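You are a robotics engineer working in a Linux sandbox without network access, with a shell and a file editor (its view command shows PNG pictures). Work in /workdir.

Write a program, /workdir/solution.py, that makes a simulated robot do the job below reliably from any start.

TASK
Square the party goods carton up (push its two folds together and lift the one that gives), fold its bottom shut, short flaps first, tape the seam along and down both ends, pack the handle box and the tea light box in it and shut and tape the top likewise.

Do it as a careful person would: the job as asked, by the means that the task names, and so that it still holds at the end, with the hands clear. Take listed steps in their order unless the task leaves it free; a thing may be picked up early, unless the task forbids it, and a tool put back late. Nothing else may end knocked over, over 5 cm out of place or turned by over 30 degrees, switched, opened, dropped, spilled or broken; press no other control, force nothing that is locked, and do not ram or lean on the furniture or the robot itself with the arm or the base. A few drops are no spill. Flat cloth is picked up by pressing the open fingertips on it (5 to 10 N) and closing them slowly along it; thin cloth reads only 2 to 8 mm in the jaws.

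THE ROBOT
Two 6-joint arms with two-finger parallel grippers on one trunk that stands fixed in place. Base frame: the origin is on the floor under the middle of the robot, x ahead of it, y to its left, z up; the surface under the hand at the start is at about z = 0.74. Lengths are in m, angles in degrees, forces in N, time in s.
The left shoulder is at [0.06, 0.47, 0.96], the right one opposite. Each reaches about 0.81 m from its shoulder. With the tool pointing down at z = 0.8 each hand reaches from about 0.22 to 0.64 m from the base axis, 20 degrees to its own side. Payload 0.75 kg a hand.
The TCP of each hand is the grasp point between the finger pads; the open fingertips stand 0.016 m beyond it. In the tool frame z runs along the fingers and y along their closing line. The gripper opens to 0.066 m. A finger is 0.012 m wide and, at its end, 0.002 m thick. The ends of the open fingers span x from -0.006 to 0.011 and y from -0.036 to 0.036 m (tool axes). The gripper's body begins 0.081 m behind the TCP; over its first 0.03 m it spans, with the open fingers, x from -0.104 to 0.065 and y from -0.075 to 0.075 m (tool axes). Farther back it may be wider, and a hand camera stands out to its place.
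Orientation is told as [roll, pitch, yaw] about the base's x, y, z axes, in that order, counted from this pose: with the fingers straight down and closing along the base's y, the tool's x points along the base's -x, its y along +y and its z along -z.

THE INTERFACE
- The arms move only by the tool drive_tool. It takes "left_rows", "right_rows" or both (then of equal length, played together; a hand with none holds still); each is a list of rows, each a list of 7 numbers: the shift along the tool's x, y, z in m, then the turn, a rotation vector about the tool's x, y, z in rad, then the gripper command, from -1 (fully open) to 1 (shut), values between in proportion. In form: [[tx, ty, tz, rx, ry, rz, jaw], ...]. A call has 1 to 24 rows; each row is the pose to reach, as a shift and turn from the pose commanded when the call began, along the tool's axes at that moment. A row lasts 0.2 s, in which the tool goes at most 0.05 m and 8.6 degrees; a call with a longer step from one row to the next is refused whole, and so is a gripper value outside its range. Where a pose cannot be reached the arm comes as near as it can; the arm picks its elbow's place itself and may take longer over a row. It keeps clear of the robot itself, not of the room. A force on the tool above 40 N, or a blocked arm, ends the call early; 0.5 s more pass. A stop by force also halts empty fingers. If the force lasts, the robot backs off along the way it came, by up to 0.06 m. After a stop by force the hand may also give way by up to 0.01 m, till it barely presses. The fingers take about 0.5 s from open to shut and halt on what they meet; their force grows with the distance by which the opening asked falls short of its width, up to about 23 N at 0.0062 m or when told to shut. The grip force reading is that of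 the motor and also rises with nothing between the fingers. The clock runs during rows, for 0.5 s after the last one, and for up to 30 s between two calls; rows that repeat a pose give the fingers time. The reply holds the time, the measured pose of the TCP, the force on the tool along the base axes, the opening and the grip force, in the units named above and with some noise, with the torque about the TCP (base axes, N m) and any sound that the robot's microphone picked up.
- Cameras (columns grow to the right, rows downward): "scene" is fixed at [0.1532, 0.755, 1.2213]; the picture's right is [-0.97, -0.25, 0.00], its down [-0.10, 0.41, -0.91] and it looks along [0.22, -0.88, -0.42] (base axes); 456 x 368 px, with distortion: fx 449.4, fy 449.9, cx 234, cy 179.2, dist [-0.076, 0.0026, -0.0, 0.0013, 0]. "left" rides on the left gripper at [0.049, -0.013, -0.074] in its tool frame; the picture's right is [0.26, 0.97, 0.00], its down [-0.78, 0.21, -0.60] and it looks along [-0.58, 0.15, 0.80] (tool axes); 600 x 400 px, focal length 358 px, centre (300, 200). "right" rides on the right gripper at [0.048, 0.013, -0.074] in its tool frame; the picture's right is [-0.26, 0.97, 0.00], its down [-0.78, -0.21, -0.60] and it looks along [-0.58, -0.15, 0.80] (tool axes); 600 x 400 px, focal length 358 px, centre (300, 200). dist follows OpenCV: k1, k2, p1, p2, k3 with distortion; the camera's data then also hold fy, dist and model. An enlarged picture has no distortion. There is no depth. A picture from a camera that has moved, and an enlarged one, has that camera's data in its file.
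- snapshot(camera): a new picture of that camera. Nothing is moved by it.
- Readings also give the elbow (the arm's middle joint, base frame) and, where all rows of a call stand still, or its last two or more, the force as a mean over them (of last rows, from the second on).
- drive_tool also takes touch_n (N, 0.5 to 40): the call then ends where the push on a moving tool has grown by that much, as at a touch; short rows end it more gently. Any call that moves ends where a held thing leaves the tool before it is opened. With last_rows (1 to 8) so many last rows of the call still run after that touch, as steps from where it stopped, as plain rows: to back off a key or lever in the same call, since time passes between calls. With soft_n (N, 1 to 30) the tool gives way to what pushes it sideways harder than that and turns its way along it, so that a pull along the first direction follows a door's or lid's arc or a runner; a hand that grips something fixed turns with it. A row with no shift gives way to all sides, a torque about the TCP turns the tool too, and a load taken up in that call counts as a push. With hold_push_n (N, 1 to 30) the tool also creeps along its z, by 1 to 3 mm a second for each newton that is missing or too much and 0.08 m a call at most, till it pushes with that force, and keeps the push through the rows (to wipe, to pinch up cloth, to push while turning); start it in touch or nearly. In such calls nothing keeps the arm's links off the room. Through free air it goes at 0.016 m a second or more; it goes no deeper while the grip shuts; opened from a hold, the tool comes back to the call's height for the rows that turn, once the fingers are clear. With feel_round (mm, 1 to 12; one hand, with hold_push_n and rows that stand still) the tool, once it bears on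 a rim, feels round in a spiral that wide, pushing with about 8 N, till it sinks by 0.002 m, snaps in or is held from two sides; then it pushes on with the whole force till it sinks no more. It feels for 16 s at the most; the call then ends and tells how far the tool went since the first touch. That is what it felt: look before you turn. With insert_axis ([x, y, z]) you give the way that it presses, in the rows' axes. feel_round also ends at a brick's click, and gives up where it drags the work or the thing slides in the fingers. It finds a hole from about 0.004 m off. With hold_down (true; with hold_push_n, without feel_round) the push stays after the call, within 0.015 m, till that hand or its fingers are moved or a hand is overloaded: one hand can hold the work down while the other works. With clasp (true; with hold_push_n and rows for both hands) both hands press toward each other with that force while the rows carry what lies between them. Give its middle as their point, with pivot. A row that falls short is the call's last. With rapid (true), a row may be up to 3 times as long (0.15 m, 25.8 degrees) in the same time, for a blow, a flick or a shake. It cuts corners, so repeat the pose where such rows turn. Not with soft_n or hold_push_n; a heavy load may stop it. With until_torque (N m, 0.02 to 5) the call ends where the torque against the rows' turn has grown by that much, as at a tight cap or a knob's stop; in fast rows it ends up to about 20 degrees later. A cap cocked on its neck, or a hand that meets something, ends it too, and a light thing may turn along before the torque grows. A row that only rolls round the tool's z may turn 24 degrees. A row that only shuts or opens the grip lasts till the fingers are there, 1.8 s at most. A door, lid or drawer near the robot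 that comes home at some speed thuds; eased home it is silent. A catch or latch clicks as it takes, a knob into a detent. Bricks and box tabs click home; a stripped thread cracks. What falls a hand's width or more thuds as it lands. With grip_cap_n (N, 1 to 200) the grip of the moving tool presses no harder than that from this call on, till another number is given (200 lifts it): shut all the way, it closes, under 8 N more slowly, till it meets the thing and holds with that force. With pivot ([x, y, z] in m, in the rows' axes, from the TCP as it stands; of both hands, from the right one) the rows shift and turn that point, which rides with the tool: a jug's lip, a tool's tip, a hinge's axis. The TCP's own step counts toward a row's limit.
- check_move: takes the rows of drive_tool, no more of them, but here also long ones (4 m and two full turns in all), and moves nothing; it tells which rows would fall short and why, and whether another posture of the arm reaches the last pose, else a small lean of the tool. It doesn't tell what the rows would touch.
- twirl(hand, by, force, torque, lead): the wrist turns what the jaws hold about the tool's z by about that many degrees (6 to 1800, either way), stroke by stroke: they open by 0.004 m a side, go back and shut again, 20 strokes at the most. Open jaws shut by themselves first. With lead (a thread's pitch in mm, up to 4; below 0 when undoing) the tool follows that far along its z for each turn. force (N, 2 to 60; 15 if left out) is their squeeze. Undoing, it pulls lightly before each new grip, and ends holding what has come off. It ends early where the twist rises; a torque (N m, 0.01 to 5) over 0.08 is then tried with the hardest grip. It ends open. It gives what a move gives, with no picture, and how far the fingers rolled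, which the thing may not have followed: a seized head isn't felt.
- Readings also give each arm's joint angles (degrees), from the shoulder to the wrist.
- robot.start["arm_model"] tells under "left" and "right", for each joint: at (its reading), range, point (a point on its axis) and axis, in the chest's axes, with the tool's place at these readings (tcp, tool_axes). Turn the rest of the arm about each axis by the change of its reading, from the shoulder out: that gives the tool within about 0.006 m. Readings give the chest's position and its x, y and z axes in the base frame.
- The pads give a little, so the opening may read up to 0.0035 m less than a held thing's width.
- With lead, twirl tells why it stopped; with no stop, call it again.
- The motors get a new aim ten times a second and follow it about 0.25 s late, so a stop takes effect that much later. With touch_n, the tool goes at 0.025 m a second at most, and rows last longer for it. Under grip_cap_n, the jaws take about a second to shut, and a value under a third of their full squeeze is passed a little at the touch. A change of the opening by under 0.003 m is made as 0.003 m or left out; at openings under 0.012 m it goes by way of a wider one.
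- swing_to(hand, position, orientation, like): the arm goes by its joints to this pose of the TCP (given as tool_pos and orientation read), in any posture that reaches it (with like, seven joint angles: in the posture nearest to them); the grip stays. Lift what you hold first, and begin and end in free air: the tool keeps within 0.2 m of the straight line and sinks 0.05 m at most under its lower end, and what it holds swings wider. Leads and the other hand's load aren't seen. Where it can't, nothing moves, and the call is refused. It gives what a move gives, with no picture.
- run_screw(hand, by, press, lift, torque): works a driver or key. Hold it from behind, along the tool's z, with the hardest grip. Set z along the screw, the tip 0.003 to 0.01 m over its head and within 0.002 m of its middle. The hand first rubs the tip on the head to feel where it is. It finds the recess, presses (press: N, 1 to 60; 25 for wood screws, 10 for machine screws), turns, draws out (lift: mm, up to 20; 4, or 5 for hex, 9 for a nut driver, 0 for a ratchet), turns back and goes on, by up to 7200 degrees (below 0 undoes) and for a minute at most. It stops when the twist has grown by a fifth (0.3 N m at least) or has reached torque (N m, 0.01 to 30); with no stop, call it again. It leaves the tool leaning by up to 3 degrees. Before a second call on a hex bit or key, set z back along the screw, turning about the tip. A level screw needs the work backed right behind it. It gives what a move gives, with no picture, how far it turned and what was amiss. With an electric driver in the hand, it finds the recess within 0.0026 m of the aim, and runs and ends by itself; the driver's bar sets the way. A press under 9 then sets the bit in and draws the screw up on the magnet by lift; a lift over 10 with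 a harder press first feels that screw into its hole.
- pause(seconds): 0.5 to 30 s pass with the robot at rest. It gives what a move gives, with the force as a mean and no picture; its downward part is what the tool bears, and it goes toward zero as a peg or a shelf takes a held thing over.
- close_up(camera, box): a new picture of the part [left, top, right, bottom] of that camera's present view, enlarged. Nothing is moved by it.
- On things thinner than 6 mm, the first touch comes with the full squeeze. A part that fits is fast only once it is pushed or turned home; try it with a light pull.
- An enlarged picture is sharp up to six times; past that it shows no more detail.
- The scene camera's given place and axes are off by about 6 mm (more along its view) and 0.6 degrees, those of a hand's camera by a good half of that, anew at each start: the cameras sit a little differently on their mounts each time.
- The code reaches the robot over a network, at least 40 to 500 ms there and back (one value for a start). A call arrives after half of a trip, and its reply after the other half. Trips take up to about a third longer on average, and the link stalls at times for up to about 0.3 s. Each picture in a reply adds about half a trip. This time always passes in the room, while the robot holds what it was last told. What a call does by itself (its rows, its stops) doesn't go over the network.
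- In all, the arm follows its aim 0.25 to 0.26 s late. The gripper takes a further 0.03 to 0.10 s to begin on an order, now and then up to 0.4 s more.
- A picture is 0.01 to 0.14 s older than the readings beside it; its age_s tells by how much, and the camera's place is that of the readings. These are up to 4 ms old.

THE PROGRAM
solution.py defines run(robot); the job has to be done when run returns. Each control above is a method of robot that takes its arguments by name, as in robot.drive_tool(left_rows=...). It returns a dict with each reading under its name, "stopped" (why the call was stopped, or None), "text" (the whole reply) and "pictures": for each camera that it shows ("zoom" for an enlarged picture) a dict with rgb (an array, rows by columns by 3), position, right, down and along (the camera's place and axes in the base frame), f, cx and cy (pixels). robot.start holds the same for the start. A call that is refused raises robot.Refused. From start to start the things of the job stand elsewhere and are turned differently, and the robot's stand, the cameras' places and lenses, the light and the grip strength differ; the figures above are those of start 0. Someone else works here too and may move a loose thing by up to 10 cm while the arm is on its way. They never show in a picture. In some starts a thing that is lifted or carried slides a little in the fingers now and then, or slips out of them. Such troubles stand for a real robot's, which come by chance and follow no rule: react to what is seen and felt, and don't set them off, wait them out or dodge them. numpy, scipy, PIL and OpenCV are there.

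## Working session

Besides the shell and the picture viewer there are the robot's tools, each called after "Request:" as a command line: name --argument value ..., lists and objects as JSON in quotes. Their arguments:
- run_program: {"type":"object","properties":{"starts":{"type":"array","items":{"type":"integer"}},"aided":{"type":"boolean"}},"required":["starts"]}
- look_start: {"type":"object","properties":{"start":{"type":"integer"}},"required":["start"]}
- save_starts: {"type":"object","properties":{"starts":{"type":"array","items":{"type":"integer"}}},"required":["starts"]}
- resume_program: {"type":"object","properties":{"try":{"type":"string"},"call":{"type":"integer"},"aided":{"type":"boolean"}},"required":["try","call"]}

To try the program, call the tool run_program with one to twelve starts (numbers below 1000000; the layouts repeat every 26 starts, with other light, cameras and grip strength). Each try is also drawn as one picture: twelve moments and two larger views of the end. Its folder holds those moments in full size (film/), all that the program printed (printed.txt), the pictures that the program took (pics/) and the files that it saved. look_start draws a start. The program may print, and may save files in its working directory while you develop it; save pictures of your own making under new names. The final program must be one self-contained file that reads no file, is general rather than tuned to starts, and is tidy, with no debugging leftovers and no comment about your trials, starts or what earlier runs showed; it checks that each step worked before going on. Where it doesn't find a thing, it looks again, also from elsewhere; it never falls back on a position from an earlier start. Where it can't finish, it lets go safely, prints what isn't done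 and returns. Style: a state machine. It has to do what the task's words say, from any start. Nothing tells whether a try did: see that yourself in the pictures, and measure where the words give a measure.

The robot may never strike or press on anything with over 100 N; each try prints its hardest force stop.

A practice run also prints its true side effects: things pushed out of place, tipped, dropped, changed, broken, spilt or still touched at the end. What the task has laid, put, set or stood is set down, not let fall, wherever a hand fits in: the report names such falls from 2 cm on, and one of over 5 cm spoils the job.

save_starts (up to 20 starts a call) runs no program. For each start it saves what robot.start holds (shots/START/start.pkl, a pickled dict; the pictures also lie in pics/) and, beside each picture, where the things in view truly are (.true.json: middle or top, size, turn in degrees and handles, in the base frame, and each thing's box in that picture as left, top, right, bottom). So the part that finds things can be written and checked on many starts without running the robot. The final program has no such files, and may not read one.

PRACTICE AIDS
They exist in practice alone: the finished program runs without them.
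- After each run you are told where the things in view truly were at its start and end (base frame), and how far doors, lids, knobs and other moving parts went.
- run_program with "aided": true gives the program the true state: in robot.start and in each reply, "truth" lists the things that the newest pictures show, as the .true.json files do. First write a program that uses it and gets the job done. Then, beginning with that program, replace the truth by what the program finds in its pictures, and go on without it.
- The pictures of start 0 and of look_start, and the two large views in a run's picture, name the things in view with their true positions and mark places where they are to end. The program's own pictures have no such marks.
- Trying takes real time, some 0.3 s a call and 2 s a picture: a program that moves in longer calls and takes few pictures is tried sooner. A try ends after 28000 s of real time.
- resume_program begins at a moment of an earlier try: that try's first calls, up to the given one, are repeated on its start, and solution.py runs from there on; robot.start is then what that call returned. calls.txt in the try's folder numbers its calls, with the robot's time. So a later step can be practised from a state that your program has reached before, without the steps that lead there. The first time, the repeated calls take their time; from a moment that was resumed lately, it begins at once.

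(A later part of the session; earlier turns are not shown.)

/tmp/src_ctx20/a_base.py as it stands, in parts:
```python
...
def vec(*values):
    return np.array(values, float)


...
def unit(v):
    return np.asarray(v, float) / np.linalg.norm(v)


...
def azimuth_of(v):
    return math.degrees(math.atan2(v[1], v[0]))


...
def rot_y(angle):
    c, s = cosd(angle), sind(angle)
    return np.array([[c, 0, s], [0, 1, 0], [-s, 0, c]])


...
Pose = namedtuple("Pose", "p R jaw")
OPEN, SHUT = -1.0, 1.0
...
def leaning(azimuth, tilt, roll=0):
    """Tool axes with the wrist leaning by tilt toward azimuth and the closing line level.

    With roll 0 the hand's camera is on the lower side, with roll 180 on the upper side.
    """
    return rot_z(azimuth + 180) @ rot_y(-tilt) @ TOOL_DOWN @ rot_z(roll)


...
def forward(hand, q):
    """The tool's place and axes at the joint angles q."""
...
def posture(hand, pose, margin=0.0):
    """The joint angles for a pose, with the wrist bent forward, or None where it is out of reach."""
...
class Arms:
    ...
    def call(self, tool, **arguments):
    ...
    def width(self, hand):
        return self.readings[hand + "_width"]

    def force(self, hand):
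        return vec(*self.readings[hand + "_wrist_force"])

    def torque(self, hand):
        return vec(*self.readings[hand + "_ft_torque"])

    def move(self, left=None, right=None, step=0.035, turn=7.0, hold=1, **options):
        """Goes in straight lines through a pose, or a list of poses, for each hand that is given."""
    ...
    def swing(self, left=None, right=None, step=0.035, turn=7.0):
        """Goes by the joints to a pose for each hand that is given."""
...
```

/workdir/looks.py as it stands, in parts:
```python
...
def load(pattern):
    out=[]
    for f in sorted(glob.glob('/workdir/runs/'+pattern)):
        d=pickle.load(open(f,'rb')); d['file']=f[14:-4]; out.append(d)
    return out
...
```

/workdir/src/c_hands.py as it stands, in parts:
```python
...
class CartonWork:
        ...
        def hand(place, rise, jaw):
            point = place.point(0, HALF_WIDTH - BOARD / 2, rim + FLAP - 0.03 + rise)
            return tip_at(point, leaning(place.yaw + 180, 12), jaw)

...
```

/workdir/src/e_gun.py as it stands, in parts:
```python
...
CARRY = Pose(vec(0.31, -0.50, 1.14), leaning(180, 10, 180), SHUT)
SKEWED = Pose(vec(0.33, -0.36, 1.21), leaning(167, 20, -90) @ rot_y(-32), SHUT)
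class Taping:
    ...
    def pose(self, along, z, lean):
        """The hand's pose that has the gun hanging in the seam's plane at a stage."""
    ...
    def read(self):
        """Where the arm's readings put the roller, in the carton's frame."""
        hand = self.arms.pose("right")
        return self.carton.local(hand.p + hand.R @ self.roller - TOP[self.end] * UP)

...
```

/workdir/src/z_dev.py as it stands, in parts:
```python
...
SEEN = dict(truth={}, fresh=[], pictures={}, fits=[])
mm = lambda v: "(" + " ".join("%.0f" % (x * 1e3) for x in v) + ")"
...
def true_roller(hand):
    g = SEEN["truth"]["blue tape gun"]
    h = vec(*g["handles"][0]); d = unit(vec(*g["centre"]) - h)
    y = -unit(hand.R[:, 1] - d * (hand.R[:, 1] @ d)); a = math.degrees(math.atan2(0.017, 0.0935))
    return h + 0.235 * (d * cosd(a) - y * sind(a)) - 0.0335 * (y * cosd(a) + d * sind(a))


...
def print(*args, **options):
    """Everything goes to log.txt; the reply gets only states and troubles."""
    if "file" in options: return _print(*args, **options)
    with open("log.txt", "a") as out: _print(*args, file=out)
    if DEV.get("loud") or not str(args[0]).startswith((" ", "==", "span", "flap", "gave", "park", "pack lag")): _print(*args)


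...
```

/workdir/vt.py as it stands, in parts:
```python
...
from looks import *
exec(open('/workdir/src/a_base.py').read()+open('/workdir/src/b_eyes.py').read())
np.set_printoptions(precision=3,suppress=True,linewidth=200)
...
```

```bash
cd /workdir; grep -h "^pack [th]" runs/13[46]_*/log.txt runs/13[0-3]_*/log.txt | awk '{printf "%s %s | ", $2, $0; print ""}' | cut -c1-110
```

```text
handle pack handle box -0.0037016813189376663 [-0.0141 -0.0352  0.7847] | 
tea pack tea light box -2.864835185789616e-05 [-0.0134  0.0295  0.7809] | 
handle pack handle box -0.0031016813189376213 [-0.0081 -0.035   0.7822] | 
tea pack tea light box 0.0005713516481420378 [-0.0088  0.0298  0.7828] | 
handle pack handle box -0.0027016813189376654 [-0.0112 -0.0323  0.7836] | 
tea pack tea light box 0.0004713516481420488 [-0.011   0.0332  0.7851] | 
handle pack handle box -0.005301681318937601 [-0.0079 -0.0324  0.7809] | 
tea pack tea light box -0.001228648351857986 [-0.0104  0.0329  0.7819] | 
handle pack handle box 9.83186810623593e-05 [-0.0101 -0.0325  0.7856] | 
tea pack tea light box 0.006971351648141999 [-0.0128  0.0325  0.7902] | 
handle pack handle box -0.0043016813189376 [-0.0103 -0.0334  0.7839] | 
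tea pack tea light box 0.0003713516481420598 [-0.0102  0.0324  0.7828] | 
handle pack handle box -0.0020016813189376315 [-0.0093 -0.0343  0.7852] | 
tea pack tea light box 7.135164814209283e-05 [-0.0117  0.0327  0.7798] | 
handle pack handle box -0.005101681318937623 [-0.0102 -0.034   0.7835] | 
tea pack tea light box 0.01687135164814202 [-0.0202  0.0265  0.7987] | 
handle pack handle box -0.0011016813189376196 [-0.0119 -0.0353  0.7834] | 
tea pack tea light box 0.004571351648142041 [-0.0156  0.0301  0.7861] | 
handle pack handle box 0.0015983186810624161 [-0.014  -0.0345  0.7863] | 
tea pack tea light box 0.0018713516481420056 [-0.0161  0.0288  0.7866] | 
handle pack handle box -0.0025016813189375764 [-0.009  -0.0359  0.7822] | 
tea pack tea light box 0.004771351648142019 [-0.0133  0.0314  0.7895] | 
handle pack handle box -0.0016016813189376755 [-0.0097 -0.0333  0.7856] | 
tea pack tea light box -0.0007286483518579301 [-0.0099  0.0333  0.7832] | 
handle pack handle box -0.0033016813189375993 [-0.0111 -0.0358  0.7815] | 
tea pack tea light box 0.0007713516481420157 [-0.0121  0.0276  0.7829] | 
handle pack handle box -0.0037016813189375553 [-0.0109 -0.0351  0.7829] | 
tea pack tea light box 0.0032713516481420735 [-0.013   0.029   0.7849] | 
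handle pack handle box 0.0013983186810624382 [-0.0138 -0.0366  0.7851] | 
tea pack tea light box 0.0026713516481420285 [-0.0151  0.0299  0.7851] | 
handle pack handle box -0.0018016813189376535 [-0.0287 -0.0423  0.7855] | 
tea pack tea light box -0.00022864835185798515 [-0.0283  0.0266  0.7841] | 
handle pack handle box 0.0009983186810623712 [-0.0106 -0.0348  0.788 ] | 
tea pack tea light box 0.0035713516481420404 [-0.0125  0.0355  0.786 ] | 
handle pack handle box -0.0030016813189376323 [-0.0113 -0.0314  0.7832] | 
tea pack tea light box 0.0028713516481421175 [-0.0126  0.0307  0.7859] | 
handle pack handle box -0.00020168131893760766 [-0.0094 -0.0367  0.7839] | 
tea pack tea light box 0.003971351648142107 [-0.0109  0.0282  0.7859] | 
handle pack handle box -0.0032016813189376103 [-0.009  -0.0319  0.7826] | 
tea pack tea light box 0.0034713516481420514 [-0.0142  0.0343  0.7844] | 
handle pack handle box -0.0017016813189376645 [-0.0088 -0.0341  0.7845] | 
tea pack tea light box 0.008671351648142034 [-0.0115  0.0318  0.7929] | 
handle pack handle box -0.0029016813189376434 [-0.0093 -0.0349  0.7852] | 
tea pack tea light box -0.0038286483518579217 [-0.01    0.0328  0.7811] | 
```

View /workdir/runs/136_start105/pics/435_left.png

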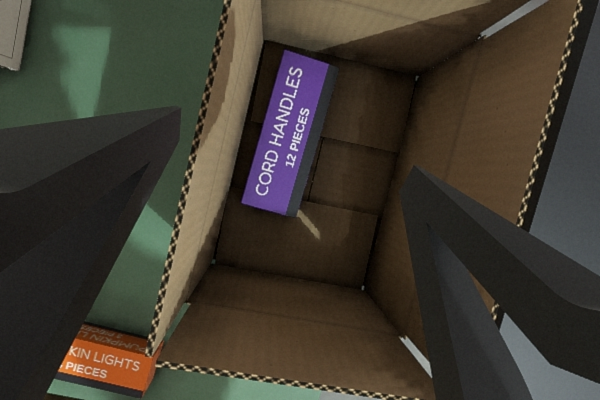

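```bash
cd /workdir; python3 - <<'E'
import pickle,glob
for r in sorted(glob.glob('runs/136_*'))+sorted(glob.glob('runs/134_*')):
    for f in sorted(glob.glob(r+'/look_*_packed.pkl')):
        d=pickle.load(open(f,'rb')); t=d['truth']
        o=[]
        import numpy as np
        c=t.get('carton inside top') or t.get('carton')
        for n in ('handle box','tea light box'):
            k=[k for k in d['fresh'] if n in k]
            if k:
                b=t[k[0]]; o.append((n[0],np.round(np.array(b['centre'])*1e3).astype(int).tolist(),round(b['yaw']),b.get('tilt')))
        print(r[5:],f[-14:-11],np.round(np.array(c['centre'])*1e3).astype(int).tolist(),round(c['yaw']),o)
E
```

```text
136_start105 393 [277, -47, 802] 91 [('h', [401, -65, 766], -91, 0), ('t', [539, 201, 758], 178, 0)]
136_start111 373 [290, -46, 802] 92 [('h', [418, -40, 766], -86, 0), ('t', [548, 284, 758], -178, 0)]
136_start111 406 [296, -48, 802] 91 [('h', [424, -43, 766], -86, 0), ('t', [346, -52, 765], 93, 0)]
136_start112 397 [274, -49, 802] 92 [('h', [406, -56, 766], 89, 0), ('t', [547, 206, 758], 176, 0)]
136_start112 434 [272, -51, 802] 93 [('h', [405, -58, 766], 89, 0), ('t', [320, -57, 765], 90, 0)]
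136_start117 377 [266, -36, 802] 88 [('h', [400, -49, 766], -96, 0), ('t', [550, 321, 758], 176, 0)]
136_start117 413 [257, -38, 802] 89 [('h', [394, -52, 766], -97, 0), ('t', [308, -44, 765], 85, 0)]
136_start118 449 [281, -44, 803] 90 [('h', [404, -38, 766], 90, 0), ('t', [546, 308, 758], 3, 0)]
136_start118 487 [286, -47, 802] 90 [('h', [410, -41, 766], 90, 0), ('t', [326, -49, 765], -91, 0)]
136_start120 424 [273, -29, 802] 90 [('h', [404, -47, 766], -89, 0), ('t', [577, 208, 758], 179, 0)]
136_start120 465 [276, -31, 802] 90 [('h', [408, -49, 766], -89, 0), ('t', [322, -43, 765], 89, 0)]
136_start122 401 [278, -37, 802] 89 [('h', [406, -48, 766], 90, 0), ('t', [554, 472, 758], -177, 0)]
136_start122 436 [282, -40, 802] 89 [('h', [411, -50, 766], 90, 0), ('t', [332, -55, 765], 89, 0)]
136_start123 565 [292, -45, 803] 94 [('h', [419, -37, 766], 98, 0), ('t', [482, 263, 758], 174, 0)]
136_start123 599 [299, -43, 803] 93 [('h', [428, -38, 766], 97, 0), ('t', [351, -56, 765], 98, 0)]
136_start124 605 [276, -44, 803] 94 [('h', [415, -70, 766], 96, 0), ('t', [361, 301, 758], -180, 0)]
136_start124 651 [282, -48, 803] 94 [('h', [421, -73, 766], 96, 0), ('t', [335, -70, 765], 95, 3)]
136_start125 423 [271, -62, 802] 93 [('h', [401, -66, 766], -89, 0), ('t', [563, 227, 758], -1, 0)]
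136_start125 457 [269, -62, 802] 92 [('h', [405, -68, 766], -92, 0), ('t', [313, -70, 765], -87, 0)]
136_start126 395 [279, -53, 802] 93 [('h', [405, -49, 766], -87, 0), ('t', [548, 214, 758], -177, 0)]
136_start126 431 [286, -56, 802] 93 [('h', [413, -53, 766], -87, 0), ('t', [330, -61, 765], 95, 0)]
136_start127 415 [282, -44, 802] 88 [('h', [410, -42, 766], 86, 0), ('t', [562, 225, 758], 0, 0)]
136_start127 453 [287, -47, 802] 88 [('h', [415, -46, 766], 86, 0), ('t', [330, -50, 765], -93, 0)]
134_start52 383 [278, -37, 802] 94 [('h', [408, -40, 766], -86, 0), ('t', [364, 210, 758], 2, 0)]
134_start52 417 [283, -40, 802] 94 [('h', [413, -43, 766], -85, 0), ('t', [329, -51, 765], -87, 0)]
134_start61 409 [277, -63, 802] 91 [('h', [405, -62, 766], 92, 0), ('t', [553, 218, 758], 2, 0)]
134_start61 442 [281, -66, 802] 90 [('h', [410, -65, 766], 92, 0), ('t', [329, -70, 765], -89, 0)]
134_start62 429 [264, -48, 802] 86 [('h', [395, -66, 766], 83, 0), ('t', [536, 206, 758], 176, 0)]
134_start62 461 [264, -48, 802] 86 [('h', [395, -66, 766], 83, 0), ('t', [529, 209, 758], 178, 0)]
134_start62 496 [263, -51, 802] 85 [('h', [393, -70, 766], 83, 0), ('t', [310, -62, 765], 84, 0)]
134_start63 427 [280, -36, 802] 96 [('h', [406, -31, 766], 97, 0), ('t', [549, 277, 758], 4, 0)]
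134_start63 458 [280, -36, 802] 96 [('h', [406, -31, 766], 97, 0), ('t', [569, 181, 758], 9, 0)]
134_start63 493 [284, -38, 802] 96 [('h', [410, -32, 766], 97, 0), ('t', [332, -46, 765], -83, 0)]
134_start64 379 [274, -40, 802] 87 [('h', [587, 136, 759], -180, 0), ('t', [369, 211, 758], -2, 0)]
134_start64 412 [270, -38, 802] 87 [('h', [395, -54, 766], 83, 0), ('t', [369, 211, 758], -2, 0)]
134_start64 446 [273, -42, 802] 86 [('h', [399, -58, 766], 83, 0), ('t', [317, -56, 765], -93, 0)]
134_start67 393 [284, -50, 802] 93 [('h', [410, -43, 766], 96, 0), ('t', [364, 271, 758], -173, 0)]
134_start67 418 [284, -50, 802] 93 [('h', [410, -43, 766], 96, 0), ('t', [293, 218, 758], -174, 0)]
134_start67 453 [288, -52, 802] 93 [('h', [415, -45, 766], 96, 0), ('t', [330, -55, 765], 99, 0)]
134_start69 385 [282, -35, 802] 92 [('h', [411, -34, 766], 94, 0), ('t', [550, 322, 758], 0, 0)]
134_start69 419 [285, -36, 802] 93 [('h', [414, -35, 766], 94, 0), ('t', [328, -46, 765], -88, 0)]
```

```bash
cd /workdir; cat src/e_gun.py
```

```text
# ---------------------------------------------------------------------------- handling the tape gun

GUN_NOSE = 0.235
ROLLER_IN_HAND = vec(0.088, 0.036, 0.21)
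NEAR_LEAN = 57
LEFT_HAND_AT, LAST_START = -0.041, -0.076
LOOSE_GRIP, LIGHT_GRIP = 5, 10


def holds_gun(arms):
    return 0.018 < arms.width("right") < 0.03


def check_gun(arms):
    if not holds_gun(arms):
        raise Dropped("the tape gun is not in the hand")


class GunWork:
    """The moves that the right hand makes with the tape gun."""

    def __init__(self, arms, eyes):
        self.arms, self.eyes = arms, eyes
        self.lying = None

    @staticmethod
    def on_arc(gun, angle, rise=0.0, jaw=SHUT):
        """The hand at the handle while the gun is tipped up by angle about its nose, and turned if the wrist needs it."""
        handle = gun.point(*GUN_GRIP)
        yaw = max(gun.yaw, azimuth_of(handle - SHOULDER["right"]) + 9)
        along = GUN_NOSE * (1 - cosd(angle)) - GUN_GRIP[2] * sind(angle)
        z = GUN_NOSE * sind(angle) + GUN_GRIP[2] * cosd(angle)
        return Pose(Place(*handle[:2], yaw).point(along, 0, TABLE + z + rise), leaning(yaw + 180, angle / 3, 180), jaw)

    def hover(self, gun):
        """Looks at the lying gun from just over its handle; returns where it lies and the correction of the aim."""
        arms = self.arms
        arms.swing(right=self.on_arc(gun, 0, 0.16, OPEN))
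        for _ in range(4):
            arms.move(right=self.on_arc(gun, 0, 0.09, OPEN))
            trim = arms.settle(right=self.on_arc(gun, 0, 0.09, OPEN))["right"]
            before, gun = gun, self.eyes.gun_below(gun)
            if before.distance(gun) < 0.015:
                break
        return gun, trim

    def grip_handle(self, gun, trim):
        arms = self.arms
        arms.move(right=[shifted(self.on_arc(gun, 0, rise, OPEN), trim) for rise in (0.05, 0.002)], step=0.015)
        arms.grip("right", SHUT, hold=6, grip_cap_n=LOOSE_GRIP)
        self.lying = gun
        check_gun(arms)

    def take(self, gun):
        """Lifts the handle, so that the gun swings down in the loose grip, and then the whole gun."""
        arms = self.arms
        gun, trim = self.hover(gun)
        self.grip_handle(gun, trim)
        arms.move(right=[shifted(self.on_arc(gun, angle, 0.006), trim) for angle in range(5, 51, 5)], step=0.015, hold=0)
        arms.grip("right", SHUT, grip_cap_n=200)
        arms.move(right=shifted(self.on_arc(gun, 60, 0.07), vec(-0.03, 0, 0)), step=0.02, turn=4)
        check_gun(arms)
        return gun

    def put_back(self, gun, roller):
        """Sets the gun's nose on the table and lowers the handle; roller tells how far the gun hangs out of the hand."""
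        arms, steep = self.arms, 58
        slide = np.clip(math.hypot(roller[0], roller[2]) - (GUN_ROLLER - GUN_GRIP)[0], -0.03, 0.03)
        gun = Place(*gun.point(-slide)[:2], gun.yaw)
        arms.move(right=shifted(self.on_arc(gun, steep, 0.07), vec(-0.03, 0, 0)), step=0.025, turn=5)
        check_gun(arms)
        arms.move(right=self.on_arc(gun, steep, 0.0), step=0.015, hold=0)
        arms.move(right=[self.on_arc(gun, angle, 0.002) for angle in np.linspace(steep, 0, 10)[1:-1]]
                  + [self.on_arc(gun, 0, -0.002)], step=0.015, hold=2, grip_cap_n=LIGHT_GRIP)
        self.let_go(gun)

    def let_go(self, gun):
        self.arms.grip("right", OPEN, grip_cap_n=200)
        self.arms.move(right=self.on_arc(gun, 0, 0.14, OPEN), step=0.025)

    def lay_down(self):
        """Lays the gun, if it is in the hand, where it was just taken."""
        if holds_gun(self.arms):
            self.put_back(self.lying, ROLLER_IN_HAND)

    def slide(self, gun, trim, goal):
        """Slides the lying gun to goal by its handle."""
        self.grip_handle(gun, trim)
        self.arms.grip("right", SHUT, grip_cap_n=200)
        self.arms.move(right=[shifted(self.on_arc(gun.toward(goal, share), 0, 0.002), trim)
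                              for share in np.linspace(0, 1, 6)], step=0.012, turn=4)
        self.let_go(goal)

    def carry_out(self):
        """Takes the gun toward the carton and lets it swing plumb under the skewed hand."""
        self.arms.move(right=CARRY, step=0.025, turn=5)
        self.arms.swing(right=SKEWED, step=0.025, turn=6)
        self.arms.grip("right", SHUT, hold=4, grip_cap_n=LIGHT_GRIP)
        self.arms.grip("right", SHUT, grip_cap_n=200)

    def carry_back(self):
        self.arms.move(right=SKEWED, step=0.025, turn=5)
        self.arms.swing(right=CARRY, step=0.025, turn=6)


CARRY = Pose(vec(0.31, -0.50, 1.14), leaning(180, 10, 180), SHUT)
SKEWED = Pose(vec(0.33, -0.36, 1.21), leaning(167, 20, -90) @ rot_y(-32), SHUT)


class Taping:
    """One run of the held gun up the far wall, along the seam and down the near wall.

    A stage is the roller's aim along the seam, its height over the top, and the lean of the gun toward the near end.
    The tape is heard to rip off its roll as it sticks, some three times on the way over a wall.
    """

    def __init__(self, arms, eyes, carton, end, rips):
        self.arms, self.eyes, self.carton, self.end, self.rips = arms, eyes, carton, end, rips
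        self.roller, self.trim, self.drift = ROLLER_IN_HAND, np.zeros(3), np.zeros(2)
        self.along = self.first = self.depth = self.wall_at = self.edge_at = 0.0
        self.part, self.misses = "far", 0

    def pose(self, along, z, lean):
        """The hand's pose that has the gun hanging in the seam's plane at a stage."""
        skew = math.degrees(math.atan2(self.roller[0], self.roller[2]))
        offset = math.degrees(math.asin(unit(self.roller)[1]))
        for more in range(16):
            axes = leaning(self.carton.yaw, lean + offset + more, -90) @ rot_y(-skew)
            pose = Pose(self.carton.point(*(vec(along, 0, TOP[self.end] + z) + self.trim)) - axes @ self.roller, axes, SHUT)
            if stretch("right", pose) < 0.596:
                break
        return pose

    def read(self):
        """Where the arm's readings put the roller, in the carton's frame."""
        hand = self.arms.pose("right")
        return self.carton.local(hand.p + hand.R @ self.roller - TOP[self.end] * UP)

    def where(self):
        return self.read()[:2] + self.drift

    def go(self, along, z, lean):
        """Goes to a stage and returns the torque that pries the gun up."""
        self.arms.move(right=self.pose(along, z, lean), step=0.01)
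        self.rips[self.part] += "rip" in self.arms.listen()
        check_gun(self.arms)
        return self.arms.torque("right") @ heading(self.carton.yaw + 90)

    def line_up(self):
        """Brings the roller over the far end of the seam and measures where it is in the hand."""
        arms, hover = self.arms, vec(-0.165, 0, 0.032)
        arms.move(right=self.pose(-0.15, 0.06, 25), step=0.025, turn=5)
        for swing in (0, 12, -12, 0, 24, -24):
            arms.move(right=self.pose(hover[0], hover[2], 15), step=0.015, hold=2)
            check_gun(arms)
            hand, lag, before = arms.pose("right"), hover + self.trim - self.read(), self.roller
            try:
                seen = self.eyes.roller(self.carton, self.end, self.roller)
            except Unseen:
                self.roller, self.trim = rot_y(swing) @ ROLLER_IN_HAND, 0.01 * UP
                continue
            self.roller, self.trim = (seen - hand.p) @ hand.R, lag * (0.5, 1, 0.5)
            change = hand.R @ (self.roller - before) @ rot_z(self.carton.yaw)
            if np.linalg.norm(change / (0.025, 0.012, 0.018)) < 1:
                self.roller = 0.7 * self.roller + 0.3 * before
                return
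        raise Trouble("the roller is not found over the seam")

    def watch(self, find):
        """Learns from the left hand's picture how far the roller has drifted from the readings."""
        try:
            seen = find(self.carton, self.end, self.where()[0])
        except Unseen:
            self.misses += 1
            if self.misses > 2:
                raise
            return
        self.drift, self.misses = self.drift + np.clip(seen - self.where(), (-0.012, -0.03), (0.012, 0.03)), 0
        if abs(self.drift[1]) > 0.05:
            raise Trouble("the gun has slipped in the hand")

    def wall(self, part, roll):
        """Rolls over a wall, and again to either side till the tape was heard to stick there."""
        self.part = part
        for shift in (0, 0.011, -0.011, 0.022, -0.022):
            roll(shift)
            if self.rips[part] >= 3 or (self.rips[part] == 2 and shift < 0):
                break

    def up_far_wall(self, shift):
        """Rolls up the wall and on till the roller is felt to pass its edge, which tells the top's height.

        Down the wall the gun has to hang plumb, or its plate is in the way. The wrist has play, so the
        roller only presses once the hand aims well into the carton, and then the arm gives sideways.
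        """
        wall = -HALF_LENGTH - ROLLER_RADIUS

        def on_wall(carton, end, along):
            return vec(along, self.eyes.roller_ahead(carton, end, wall)[1])

        self.go(wall - 0.03, 0.025, 11)
        self.go(wall - 0.02, -0.054, 3)
        self.watch(self.eyes.roller_ahead)
        free, self.along = self.trim[1] + shift - self.where()[1], wall + 0.034
        self.trim[1] = free - 0.013
        for z, lean in ((-0.054, -5), (-0.038, -3), (-0.022, 0), (-0.009, 3)):
            for _ in range(4):
                torque = self.go(self.along, z, lean)
                self.watch(on_wall)
                off = self.where()[1] - shift
                self.trim[1] -= np.clip(0.8 * off, -0.012, 0.012)
                self.along = min(self.along + np.clip(0.012 * (0.95 - torque), -0.008, 0.008), wall + 0.08)
                if torque > 0.55 and abs(off) < 0.008:
                    break
        self.wall_at = self.read()[0]
        for z in np.arange(0.001, 0.052, 0.007):
            if self.go(self.along, z, 6 + 200 * z) < 0.1 and self.along - self.read()[0] < 0.012:
                self.trim[1], self.edge_at = free - shift, self.read()[2]
                return
        raise Trouble("the roller does not pass the far wall's edge")

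    def over_far_edge(self):
        """Tapes the first of the seam, as far as the left hand leaves room."""
        self.part, self.depth = "top", 0.004
        self.trim[2] += np.clip(0.6 * (self.edge_at - ROLLER_RADIUS - 0.001), -0.008, 0.008)
        self.first = float(np.clip(self.wall_at + 0.005, -0.115, LAST_START))
        self.go(self.first, ROLLER_RADIUS + 0.008, 12)
        self.watch(self.eyes.roller_ahead)
        self.set_down(self.first)
        self.roll_till(lambda: self.along >= LEFT_HAND_AT, self.eyes.roller_ahead, LEFT_HAND_AT)
        self.drift[0] = -0.022

    def on_top(self):
        lean = float(np.interp(self.along, (-0.08, -0.04, 0.1), (17, 19, NEAR_LEAN)))
        return self.along, np.interp(lean, (19, 40, NEAR_LEAN), (-0.008, -0.024, -0.027)) - self.depth, lean

    def set_down(self, along):
        """Lifts the roller, which does not shift sideways while it presses, and sets it down on the seam."""
        self.along, off = along, self.where()[1]
        lean = self.on_top()[2]
        self.go(along, ROLLER_RADIUS + 0.01, lean)
        self.trim[1] -= off
        self.go(along, ROLLER_RADIUS + 0.008, lean)
        self.go(along + 0.016, ROLLER_RADIUS - 0.008, lean)
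        self.along += 0.03

    def roll_till(self, arrived, find=None, limit=0.2):
        """Rolls along the top, with the torque showing a firm press and the roller on the seam."""
        for _ in range(24):
            self.along = min(self.along, limit)
            stage = self.on_top()
            torque = self.go(*stage)
            self.depth += np.clip(0.012 * (0.6 + 0.006 * stage[2] - torque), -0.006, 0.006)
            self.depth = float(np.clip(self.depth, -0.006, 0.03))
            if find:
                self.watch(find)
            lag, _, lift = self.read() - vec(self.along, 0, stage[1])
            if lag < -0.036 or (torque > 0.45 and lift < 0.008 and self.along < -0.05):
                self.first = min(self.first + 0.012, LAST_START)
                self.set_down(min(max(self.first, self.along - 0.03), limit - 0.03))
            elif abs(self.where()[1]) > 0.01:
                self.set_down(max(self.first, self.along - 0.05))
            else:
                self.trim[1] -= 0.5 * self.where()[1]
                if torque > 0.25 and arrived():
                    return
                self.along += 0.017 * (torque > 0.25)
        raise Trouble("the roller does not get along the seam")

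    def roll_to(self, goal, find=None):
        self.along += 0.017
        self.roll_till(lambda: self.where()[0] > goal, find)

    def off_near_edge(self):
        """Rolls on till the gun drops off the near edge, which draws the tape down the wall."""
        for _ in range(10):
            self.along += 0.008
            if self.go(*self.on_top()) < -0.1:
                return
        raise Trouble("the roller does not come to the carton's near edge")

    def up_near_wall(self, shift):
        """Presses the tape on low down, gently so that the carton stays, and rolls up till the roller leaves the wall."""
        self.go(self.along, -0.02, NEAR_LEAN)
        self.trim[1] -= self.where()[1] - 0.008 - shift
        for along in self.along - np.arange(0.014, 0.1, 0.007):
            self.go(along, -0.02, NEAR_LEAN)
            if self.read()[0] - along > 0.011:
                break
        else:
            raise Trouble("the roller does not meet the near wall")
        wall = self.read()[0]
        for z in (-0.02, -0.034, *np.arange(-0.016, 0.05, 0.012)):
            torque = self.go(wall - 0.021, z, NEAR_LEAN)
            if z > 0 and (self.rips["near"] >= 3 or torque > -0.7):
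                break
        self.along = wall + 0.03
        self.go(self.along, z, NEAR_LEAN)

    def cut(self):
        """Draws the gun away till the tape breaks on its blade."""
        self.go(0.19, 0.07, 46)
        self.arms.move(right=self.pose(0.05, 0.1, 36), step=0.025, turn=5)

    def withdraw(self):
        """Takes the gun off the carton from wherever it is."""
        hand, (along, _, z) = self.arms.pose("right", SHUT), self.read()
        aside = shifted(hand, (z < 0.01) * math.copysign(0.03, along) * heading(self.carton.yaw))
        path = [drawn_in("right", pose) for pose in (aside, shifted(aside, max(0, 0.07 - z) * UP))]
        self.arms.move(right=[pose for pose in path if posture("right", pose) is not None] + [SKEWED], step=0.015, turn=5)
```

```bash
cd /workdir; for r in 136_start120 136_start127 136_start124; do echo "#### $r"; grep -n -B7 -A2 "left the tool" runs/$r/trace.txt | cut -c1-200; done; grep -A22 "top return_gun" runs/136_start120/log.txt | cut -c1-200
```

```text
#### 136_start120
490-[645] up_near_wall:1770 r (111 -46 983) d(-19 -0 -20) F(-7 3 -11) w24   
491-[646] up_near_wall:1770 r (111 -46 995) d(-19 -0 -20) F(-6 3 -10) w24   rip 
492-[647] up_near_wall:1774 r (81 -36 1006) d(0 -4 -9) F(4 -8 -5) w23   
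493-[648] cut:1778 r (55 -26 1078) d(-3 -0 -20) F(-0 2 -7) w23   snap 
494-[649] cut:1779 r (215 -71 1138) d(-7 0 -15) F(-0 5 -5) w23   
495-[650] lift_left:1273 l (436 158 931) d(0 -2 -4) F(9 -4 -2) w66   
496-[651] carry_back:1578 r (335 -361 1192) d(-2 -6 -4) F(-5 1 -11) w23   
497:[652] carry_back:1579 r (331 -434 1153) d(-2 -2 2) F(0 -0 -1) w0 stopped in row 24 (right hand): the held thing left the tool; the commanded pose is now the measured one  thud 
498-[653] retreat:366 l (439 175 954) d(-2 -3 -13) F(0 -1 -3) w66   
499-[654] retreat:366 l (439 174 1040) d(0 -1 -13) F(1 -0 -3) w66   
#### 136_start127
495-[657] up_near_wall:1770 r (84 -24 977) d(-19 -0 -20) F(-6 2 -10) w23   
496-[658] up_near_wall:1770 r (84 -24 988) d(-19 -0 -21) F(-7 2 -10) w23   rip 
497-[659] up_near_wall:1774 r (54 -13 1003) d(1 -2 -6) F(5 -9 -3) w23   
498-[660] cut:1778 r (49 -9 1084) d(-5 2 -20) F(-1 2 -8) w23   snap 
499-[661] cut:1779 r (214 -50 1144) d(-4 4 -15) F(-1 7 -4) w23   
500-[662] lift_left:1273 l (425 164 921) d(2 3 -12) F(8 -5 -2) w66   
501-[663] carry_back:1578 r (336 -358 1190) d(-1 -3 -6) F(-4 1 -11) w22   
502:[664] carry_back:1579 r (335 -399 1170) d(3 32 19) F(-0 0 -0) w0 stopped in row 14 (right hand): the held thing left the tool; the commanded pose is now the measured one  thud 
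503-[665] retreat:366 l (429 183 938) d(-1 1 -19) F(0 -0 -4) w66   
504-[666] retreat:366 l (431 184 1020) d(3 1 -18) F(-2 1 -4) w66   
#### 136_start124
9-[16] pick:1381 l (327 64 782) d(0 1 3) F(-4 8 1) w66   
10-[17] pick:1381 l (327 64 782) d(2 0 3) F(-1 0 2) w66   
11-[18] pick:1381 l (326 63 781) d(3 -1 2) F(3 -2 0) w66   
12-[19] pick:1382 l (327 62 755) d(4 -3 6) F(-0 -1 4) w66   
13-[20] pick:1390 l (326 63 753) d(3 -2 4) F(-1 3 3) w54   
14-[21] pick:1392 l (319 72 837) d(2 6 -12) F(0 -0 -6) w54   
15-[22] put:1409 l (570 304 851) d(-4 0 -0) F(-10 4 -1) w54   
16:[23] put:1410 l (579 301 779) d(-1 -3 2) F(-2 1 0) w18 stopped in row 5 (left hand): the held thing left the tool; the commanded pose is now the measured one  
17-[24] set_down:1419 l (579 301 779) d(0 -0 -0) F(5 -2 0) w0   
18-[25] retreat:366 l (571 302 809) d(-1 1 -9) F(8 -3 -4) w0   
--
258-[336] shut_long_flaps:1246 r (361 -284 1065) d(4 0 -6) F(8 2 2) w66   
259-[337] see:1850 r (255 -428 1211) d(3 0 -6) F(0 1 -6) w66   
260-[341] see:1850 r (235 -244 1096) d(-1 -1 -1) F(-1 0 3) w66   
261-[344] hover:1514 r (265 -535 909) d(-1 0 -4) F(6 -3 1) w66   
262-[345] hover:1516 r (266 -535 844) d(-1 0 1) F(1 -0 4) w66   
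263-[347] grip_handle:1525 r (277 -540 755) d(-1 -0 0) F(1 -1 4) w66   
264-[348] grip_handle:1526 r (275 -540 754) d(-3 0 -1) F(1 -1 2) w22   
265:[349] take:1535 r (302 -537 885) d(-41 1 -45) F(1 -0 0) w0 stopped in row 15 (right hand): the held thing left the tool; the commanded pose is now the measured one  
266-[350] retreat:366 r (292 -536 921) d(-4 1 -4) F(2 0 -6) w0   
267-[351] retreat:366 r (293 -535 1017) d(1 1 -4) F(0 0 -5) w0   
== [650] top return_gun t=1262
   !! ('stopped in row 24 (right hand): the held thing left the tool',) [('return_gun', 2062), ('carry_back', 1579), ('swing', 337), ('drive', 315)]
return_gun: stopped in row 24 (right hand): the held thing left the tool
== [652] top recover t=1272
   left [0.4383 0.1684 0.9447] [26.5, 23.0, 0.0, 85.7, 32.6, 69.1, 90.4] [-1.4, 0.9, -0.6] 0.0659
   right [ 0.3269 -0.4394  1.1679] [-3.0, -26.6, 0.0, 97.7, 12.8, 90.3, 59.4] [0.0, -0.5, -0.9] 0.0
== [658] top check_gun_home t=1285
   [661] gun UNSEEN sup 0.38
   [664] gun UNSEEN sup 0.36
   [667] gun UNSEEN sup 0.46
check_gun_home: the tape gun is not seen
== [667] top recover t=1298
   left [0.3022 0.2997 1.1959] [25.4, -14.1, 0.0, 80.3, 14.9, 103.6, -49.6] [1.3, -0.6, 1.6] 0.0659
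   right [ 0.3448 -0.4683  1.0538] [6.6, -21.4, 0.0, 114.0, -9.1, 76.7, 37.8] [6.5, 1.3, 3.7] 0.0655
== [670] top check_gun_home t=1307
   [673] gun UNSEEN sup 0.35
   [676] gun UNSEEN sup 0.39
   [679] gun UNSEEN sup 0.46
check_gun_home: the tape gun is not seen
== [679] top recover t=1321
   left [0.3021 0.2996 1.1957] [25.4, -14.2, 0.0, 80.4, 14.9, 103.6, -49.6] [0.8, 0.2, 0.2] 0.0659
   right [ 0.343  -0.467   1.0535] [7.1, -21.7, 0.0, 114.3, -9.4, 76.7, 38.3] [6.5, 1.5, 3.5] 0.0655
== [682] top check_gun_home t=1330
```

```bash
cd /workdir; cat src/zz_exp.py; cat build.py; grep -h "carry_back" runs/13[46]_*/trace.txt | cut -c1-120 | awk '{print $NF, $0}' | awk '{printf "%s ", $1} END {print ""}'; grep -c "left the tool" runs/1[2-3]*_*/trace.txt | grep -v ":0"; grep "left the tool" runs/1[0-3]*_*/trace.txt | cut -c1-130
```

```text
def experiment(job):
    global LIGHT_GRIP
    arms, work = job.arms, job.gun_work
    home = job.see_gun()
    def state(tag):
        SEEN["fresh"] = []; arms.call("snapshot", camera="right"); hand = arms.pose("right")
        g = SEEN["truth"]["blue tape gun"]; h = vec(*g["handles"][0]); dw = true_roller(hand) - h; d = dw @ hand.R
        r = (true_roller(hand) - hand.p) @ hand.R
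        print(" ", tag, "skew %.0f (%.0f) elev %.0f lean %.0f roller z %.0f %s hdl %s w%.1f F%.0f" % (math.degrees(math.atan2(d[0], d[2])), math.degrees(math.atan2(r[0], r[2])), math.degrees(math.asin(-unit(dw)[2])),
              math.degrees(math.acos(-hand.R[2, 2])), (true_roller(hand)[2] - TABLE) * 1e3, mm(r), mm((h - hand.p) @ hand.R), arms.width("right") * 1e3, arms.readings["right_gripper_force"]), arms.force("right"))
    for cap, more in ((10, 32), (10, 32), (10, 32)):
        LIGHT_GRIP = 5
        gun, trim = work.grip_handle(job.see_gun())
        arms.move(right=[shifted(work.on_arc(gun, a, 0.006), trim) for a in range(5, 51, 5)], step=0.015, hold=0); state("up")
        arms.grip("right", SHUT, grip_cap_n=200)
        arms.move(right=shifted(work.on_arc(gun, 60, 0.07), vec(-0.03, 0, 0)), step=0.02, turn=4)
        arms.move(right=CARRY, step=0.025, turn=5)
        arms.swing(right=Pose(SKEWED.p, leaning(167, 20, -90) @ rot_y(-more), SHUT), step=0.025, turn=6)
        arms.grip("right", SHUT, hold=4, grip_cap_n=cap)
        arms.grip("right", SHUT, hold=3, grip_cap_n=200); state("   hard")
        LIGHT_GRIP = 9
        work.carry_back()
        if holds_gun(arms): work.put_back(home, ROLLER_IN_HAND)
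        else: work.let_go(gun)
"""python3 build.py [final] [k=v ...]"""
import sys,glob
args=sys.argv[1:]
parts=sorted(glob.glob('/workdir/src/[a-y]_*.py'))
s=''.join(open(p).read() for p in parts)
if 'final' not in args:
    dev={a.split('=')[0]:eval(a.split('=',1)[1]) for a in args}
    s+='\n\nDEV = %r\n'%dev+open('/workdir/src/z_dev.py').read()
    if dev.get('exp'): s+=open('/workdir/src/zz_exp.py').read()
open('/workdir/solution.py','w').write(s)
w23 w22 w22 w23 w22 w22 w22 w22 w22 w22 w22 w22 w23 w22 w22 w22 w22 w22 w22 w22 w22 w23 w22 w22 w22 w22 w22 w22 w22 w22 w22 w22 w22 w22 w22 w22 w22 w22 w22 w22 w22 w22 w23 w22 w22 w23 w22 w22 w22 w22 w22 w22 w22 w22 w23 w22 w22 w23 w22 w22 w23 w22 w22 w22 w22 w22 w22 w22 w22 w23 w22 w22 w23 w22 w22 w23 w22 w22 w23 the w23 w22 w22 w23 w22 w22 w22 w22 w22 w23 w22 w22 w23 w22 w22 w22 w22 w22 w22 w22 w22 snap w22 w22 w23 w22 w22 w23 w22 w22 w23 w22 w22 w23 w22 w22 w23 w22 w22 w22 the 
runs/126_start26/trace.txt:1
runs/132_start26/trace.txt:1
runs/132_start29/trace.txt:1
runs/134_start54/trace.txt:2
runs/134_start58/trace.txt:1
runs/134_start62/trace.txt:1
runs/136_start118/trace.txt:1
runs/136_start120/trace.txt:1
runs/136_start124/trace.txt:2
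runs/136_start127/trace.txt:1
runs/118_start21/trace.txt:[130] break_creases:1107 l (414 30 1039) d(7 6 -12) F(5 -6 4) w24 r (412 -123 1035) d(5 -6 -13) F(-2 -1
runs/126_start26/trace.txt:[40] pick:1310 l (438 115 831) d(-2 1 -12) F(4 -3 1) w8 stopped in row 6 (left hand): the held thing le
runs/132_start26/trace.txt:[1170] carry_back:1522 r (335 -388 1172) d(2 44 21) F(0 -0 -0) w0 stopped in row 11 (right hand): the h
runs/132_start29/trace.txt:[344] carry_back:1522 r (316 -500 1122) d(0 0 -3) F(-0 -1 -1) w0 stopped in row 21 (right hand): the he
runs/134_start54/trace.txt:[222] break_creases:1171 l (345 -86 1031) d(1 -2 -39) F(2 -5 3) w28 r (329 -151 1034) d(-1 1 -32) F(0 0
runs/134_start54/trace.txt:[267] break_creases:1171 l (344 -82 1031) d(1 -2 -46) F(2 -5 1) w28 r (328 -150 1032) d(0 3 -34) F(0 0 
runs/134_start58/trace.txt:[19] pick:1353 l (264 341 844) d(-2 0 -2) F(1 -0 -1) w34 stopped in row 7 (left hand): the held thing l
runs/134_start62/trace.txt:[451] pick:1353 l (528 213 837) d(-4 4 -21) F(5 -3 0) w21 stopped in row 7 (left hand): the held thing 
runs/136_start118/trace.txt:[43] pick:1392 l (555 267 837) d(-3 1 -12) F(-7 3 -0) w12 stopped in row 7 (left hand): the held thing
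runs/136_start120/trace.txt:[652] carry_back:1579 r (331 -434 1153) d(-2 -2 2) F(0 -0 -1) w0 stopped in row 24 (right hand): the h
runs/136_start124/trace.txt:[23] put:1410 l (579 301 779) d(-1 -3 2) F(-2 1 0) w18 stopped in row 5 (left hand): the held thing le
runs/136_start124/trace.txt:[349] take:1535 r (302 -537 885) d(-41 1 -45) F(1 -0 0) w0 stopped in row 15 (right hand): the held th
runs/136_start127/trace.txt:[664] carry_back:1579 r (335 -399 1170) d(3 32 19) F(-0 0 -0) w0 stopped in row 14 (right hand): the h
```

```bash
cd /workdir; cat > src/zz_exp.py <<'E'


def experiment(job):
    arms, work = job.arms, job.gun_work
    def state(tag):
        SEEN["fresh"] = []; arms.call("snapshot", camera="right"); hand = arms.pose("right")
        g = SEEN["truth"]["blue tape gun"]; h = vec(*g["handles"][0]); dw = true_roller(hand) - h; d = dw @ hand.R
        r = (true_roller(hand) - hand.p) @ hand.R
        print(tag, "skew %.0f elev %.0f lean %.0f roller %s hdl %s w%.1f F%.0f" % (math.degrees(math.atan2(d[0], d[2])), math.degrees(math.asin(-unit(dw)[2])),
              math.degrees(math.acos(-hand.R[2, 2])), mm(r), mm((h - hand.p) @ hand.R), arms.width("right") * 1e3, arms.readings["right_gripper_force"]), arms.force("right"), arms.torque("right"), "blue tape gun" in SEEN["fresh"])
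    state("start")
    arms.move(right=SKEWED, step=0.025, turn=5); state("skewed")
    a, b = posture("right", SKEWED), posture("right", CARRY)
    print(a, b)
    for s in np.linspace(0, 1, 7)[1:]:
        try:
            arms.swing(right=Pose(*forward("right", a + (b - a) * s), SHUT), step=0.025, turn=6)
        except Trouble as t:
            print(t); break
        state("s%.2f" % s)
E
python3 build.py "resume=('136_start120',650)" exp=1
```

```text
(no output)
```

Request:
resume_program --try "136_start120" --call 650 --aided true

```text
start 120: the program ran to its end; ended at 1279 s after 9 calls; force stops 0; side effects: none; picture: runs/137_start120/film.png
truly, at the start (base frame, m): party goods carton middle [0.336, -0.152, 0.742], turned -78.0 degrees; handle box middle [0.441, 0.188, 0.759], turned -85.0 degrees; party goods carton inside top [0.283, -0.163, 0.828], turned -78.0 degrees; tea light box middle [0.284, 0.082, 0.758], turned 57.0 degrees; party goods carton back top flap middle [0.472, -0.297, 0.752], turned to 0.0 degrees (shut 90.0, open 0.0); party goods carton back wall middle [0.37, -0.318, 0.752], turned to 178.0 degrees (shut 90.0, open 0.0); party goods carton left top flap middle [0.427, -0.097, 0.749], turned to 0.0 degrees (shut 90.0, open 0.0); party goods carton left wall middle [0.329, -0.117, 0.749], turned to 2.0 degrees (shut 90.0, open 0.0); party goods carton front top flap middle [0.438, -0.131, 0.742], turned to 0.0 degrees (shut 90.0, open 0.0); party goods carton back bottom flap middle [0.269, -0.339, 0.752], turned to 0.0 degrees (shut 90.0, open 0.0); party goods carton left bottom flap middle [0.231, -0.137, 0.749], turned to 0.0 degrees (shut 90.0, open 0.0); party goods carton front bottom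 flap middle [0.234, -0.172, 0.742], turned to 0.0 degrees (shut 90.0, open 0.0); carton leaflet middle [0.762, -0.312, 0.873], turned -87.0 degrees; blue tape gun middle [0.524, -0.621, 0.769], turned 1.0 degrees
truly, at the end (base frame, m): party goods carton middle [0.379, -0.194, 0.802], turned 166.0 degrees; handle box middle [0.429, -0.071, 0.766], turned -13.0 degrees; party goods carton inside top [0.4, -0.109, 0.748], turned 166.0 degrees; tea light box middle [0.402, -0.153, 0.765], turned 165.0 degrees; party goods carton back wall middle [0.415, -0.024, 0.802], turned to 92.2 degrees (shut 90.0, open 0.0); party goods carton back top flap middle [0.404, -0.066, 0.863], turned to 90.3 degrees (shut 90.0, open 0.0); party goods carton right top flap middle [0.321, -0.088, 0.857], turned to 92.9 degrees (shut 90.0, open 0.0); party goods carton left top flap middle [0.473, -0.129, 0.859], turned to 90.1 degrees (shut 90.0, open 0.0); party goods carton right wall middle [0.279, -0.079, 0.802], turned to 87.8 degrees (shut 90.0, open 0.0); party goods carton front top flap middle [0.389, -0.152, 0.863], turned to 90.2 degrees (shut 90.0, open 0.0); party goods carton left wall middle [0.515, -0.138, 0.802], turned to 87.8 degrees (shut 90.0, open 0.0); blue tape gun middle [0.221, -0.457, 0.767], turned 83.0 degrees
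truly, parts that move: party goods carton back top flap turns from 90 (shut) to 0 (open) degrees: 0 at the start, -1.4 to 90.3 on the way, 90.3 at the end; party goods carton back wall turns from 90 (shut) to 0 (open) degrees: 178 at the start, 47.8 to 178 on the way, 92.2 at the end; party goods carton left top flap turns from 90 (shut) to 0 (open) degrees: 0 at the start, 0 to 148.8 on the way, 90.1 at the end; party goods carton left wall turns from 90 (shut) to 0 (open) degrees: 2 at the start, 2 to 132.2 on the way, 87.8 at the end; party goods carton front top flap turns from 90 (shut) to 0 (open) degrees: 0 at the start, -3.1 to 90.3 on the way, 90.2 at the end; party goods carton back bottom flap turns from 90 (shut) to 0 (open) degrees: 0 at the start, -2.5 to 90.3 on the way, 90 at the end; party goods carton left bottom flap turns from 90 (shut) to 0 (open) degrees: 0 at the start, 0 to 166.9 on the way, 89.7 at the end; party goods carton front bottom flap turns from 90 (shut) to 0 (open) degrees: 0 at the start, -3 to 90.4 on the way, 90 at the end
start skew 17 elev 60 lean 46 roller (66 57 226) hdl (-3 4 5) w23.0 F24 [-0.3  1.5 -5.7] [ 0.1   0.31 -0.06] True
skewed skew 21 elev 77 lean 37 roller (87 47 225) hdl (4 -1 8) w22.6 F23 [ -4.1   1.  -11.9] [-0.13  0.04 -0.1 ] True
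[  5.9919 -27.6464  94.9918  24.1391  83.9556 -73.145 ] [ -7.9317 -24.9075  99.5801   1.3792  95.4196 172.3176]
s0.17 skew 26 elev 78 lean 33 roller (107 27 220) hdl (5 -1 8) w21.8 F21 [-0.4  2.2 -2.1] [ 0.03 -0.11 -0.09] True
s0.33 skew 25 elev 63 lean 28 roller (105 30 222) hdl (5 -0 9) w21.8 F21 [ 0.7  1.  -0.8] [-0.02 -0.21 -0.03] True
stopped in row 9 (right hand): the held thing left the tool
```

```bash
cd /workdir; cat > /tmp/g.py <<'E'
exec(open('/workdir/src/a_base.py').read())
np.set_printoptions(precision=1,suppress=True,linewidth=150)
CARRY = Pose(vec(0.31, -0.50, 1.14), leaning(180, 10, 180), SHUT)
SKEWED = Pose(vec(0.33, -0.36, 1.21), leaning(167, 20, -90) @ rot_y(-32), SHUT)
a,b=posture("right",SKEWED),posture("right",CARRY)
def rep(s,R,p):
    g=R.T@vec(0,0,-1)
    q=posture("right",Pose(p,R,1),-50)
    print("%.2f"%s,"gravity in tool: skew %.0f side %.0f"%(math.degrees(math.atan2(g[0],g[2])),math.degrees(math.asin(g[1]))),"xaz %.0f"%azimuth_of(R[:,0]),q,p*1e3)
for s in np.linspace(0,1,13):
    p,R=forward("right",a+(b-a)*s); rep(s,R,p)
E
python3 /tmp/g.py
cat > src/zz_exp.py <<'E'


def experiment(job):
    arms, work = job.arms, job.gun_work
    def state(tag):
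        SEEN["fresh"] = []; arms.call("snapshot", camera="right"); hand = arms.pose("right")
        g = SEEN["truth"]["blue tape gun"]; h = vec(*g["handles"][0]); dw = true_roller(hand) - h; d = dw @ hand.R
        r = (true_roller(hand) - hand.p) @ hand.R
        print(tag, "skew %.0f elev %.0f lean %.0f roller %s hdl %s ctr %s w%.1f F%.0f" % (math.degrees(math.atan2(d[0], d[2])), math.degrees(math.asin(-unit(dw)[2])),
              math.degrees(math.acos(-hand.R[2, 2])), mm(r), mm((h - hand.p) @ hand.R), mm((vec(*g["centre"]) - hand.p) @ hand.R), arms.width("right") * 1e3, arms.readings["right_gripper_force"]), "blue tape gun" in SEEN["fresh"], arms.readings["time_s"])
    arms.move(right=SKEWED, step=0.025, turn=5); state("skewed")
    a, b = posture("right", SKEWED), posture("right", CARRY)
    for s in [0.3] + list(np.arange(0.34, 1, 0.04)):
        try:
            arms.swing(right=Pose(*forward("right", a + (b - a) * s), SHUT), step=0.025, turn=6)
        except Trouble as t:
            print(t); break
        state("s%.2f" % s)
E
python3 build.py "resume=('136_start120',650)" exp=1
```

```text
0.00 gravity in tool: skew 32 side 20 xaz -91 [  6.  -27.6  95.   24.1  84.  -73.1] [ 330. -360. 1210.]
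0.08 gravity in tool: skew 34 side 8 xaz -116 [  4.8 -27.4  95.4  22.2  84.9 -52.7] [ 331.4 -371.5 1202.5]
0.17 gravity in tool: skew 32 side -3 xaz -142 [  3.7 -27.2  95.8  20.3  85.9 -32.2] [ 332.2 -383.1 1195.3]
0.25 gravity in tool: skew 28 side -12 xaz -166 [  2.5 -27.   96.1  18.4  86.8 -11.8] [ 332.4 -394.9 1188.4]
0.33 gravity in tool: skew 21 side -19 xaz 172 [  1.4 -26.7  96.5  16.6  87.8   8.7] [ 332.1 -406.7 1181.7]
0.42 gravity in tool: skew 12 side -22 xaz 151 [  0.2 -26.5  96.9  14.7  88.7  29.1] [ 331.2 -418.6 1175.4]
0.50 gravity in tool: skew 3 side -23 xaz 131 [ -1.  -26.3  97.3  12.8  89.7  49.6] [ 329.8 -430.5 1169.4]
0.58 gravity in tool: skew -4 side -20 xaz 110 [ -2.1 -26.   97.7  10.9  90.6  70. ] [ 327.8 -442.3 1163.7]
0.67 gravity in tool: skew -9 side -16 xaz 89 [ -3.3 -25.8  98.1   9.   91.6  90.5] [ 325.3 -454.1 1158.3]
0.75 gravity in tool: skew -12 side -11 xaz 67 [ -4.5 -25.6  98.4   7.1  92.6 111. ] [ 322.2 -465.8 1153.2]
0.83 gravity in tool: skew -12 side -6 xaz 45 [ -5.6 -25.4  98.8   5.2  93.5 131.4] [ 318.6 -477.4 1148.5]
0.92 gravity in tool: skew -12 side -3 xaz 22 [ -6.8 -25.1  99.2   3.3  94.5 151.9] [ 314.6 -488.8 1144.1]
1.00 gravity in tool: skew -10 side -0 xaz 0 [ -7.9 -24.9  99.6   1.4  95.4 172.3] [ 310. -500. 1140.]
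```

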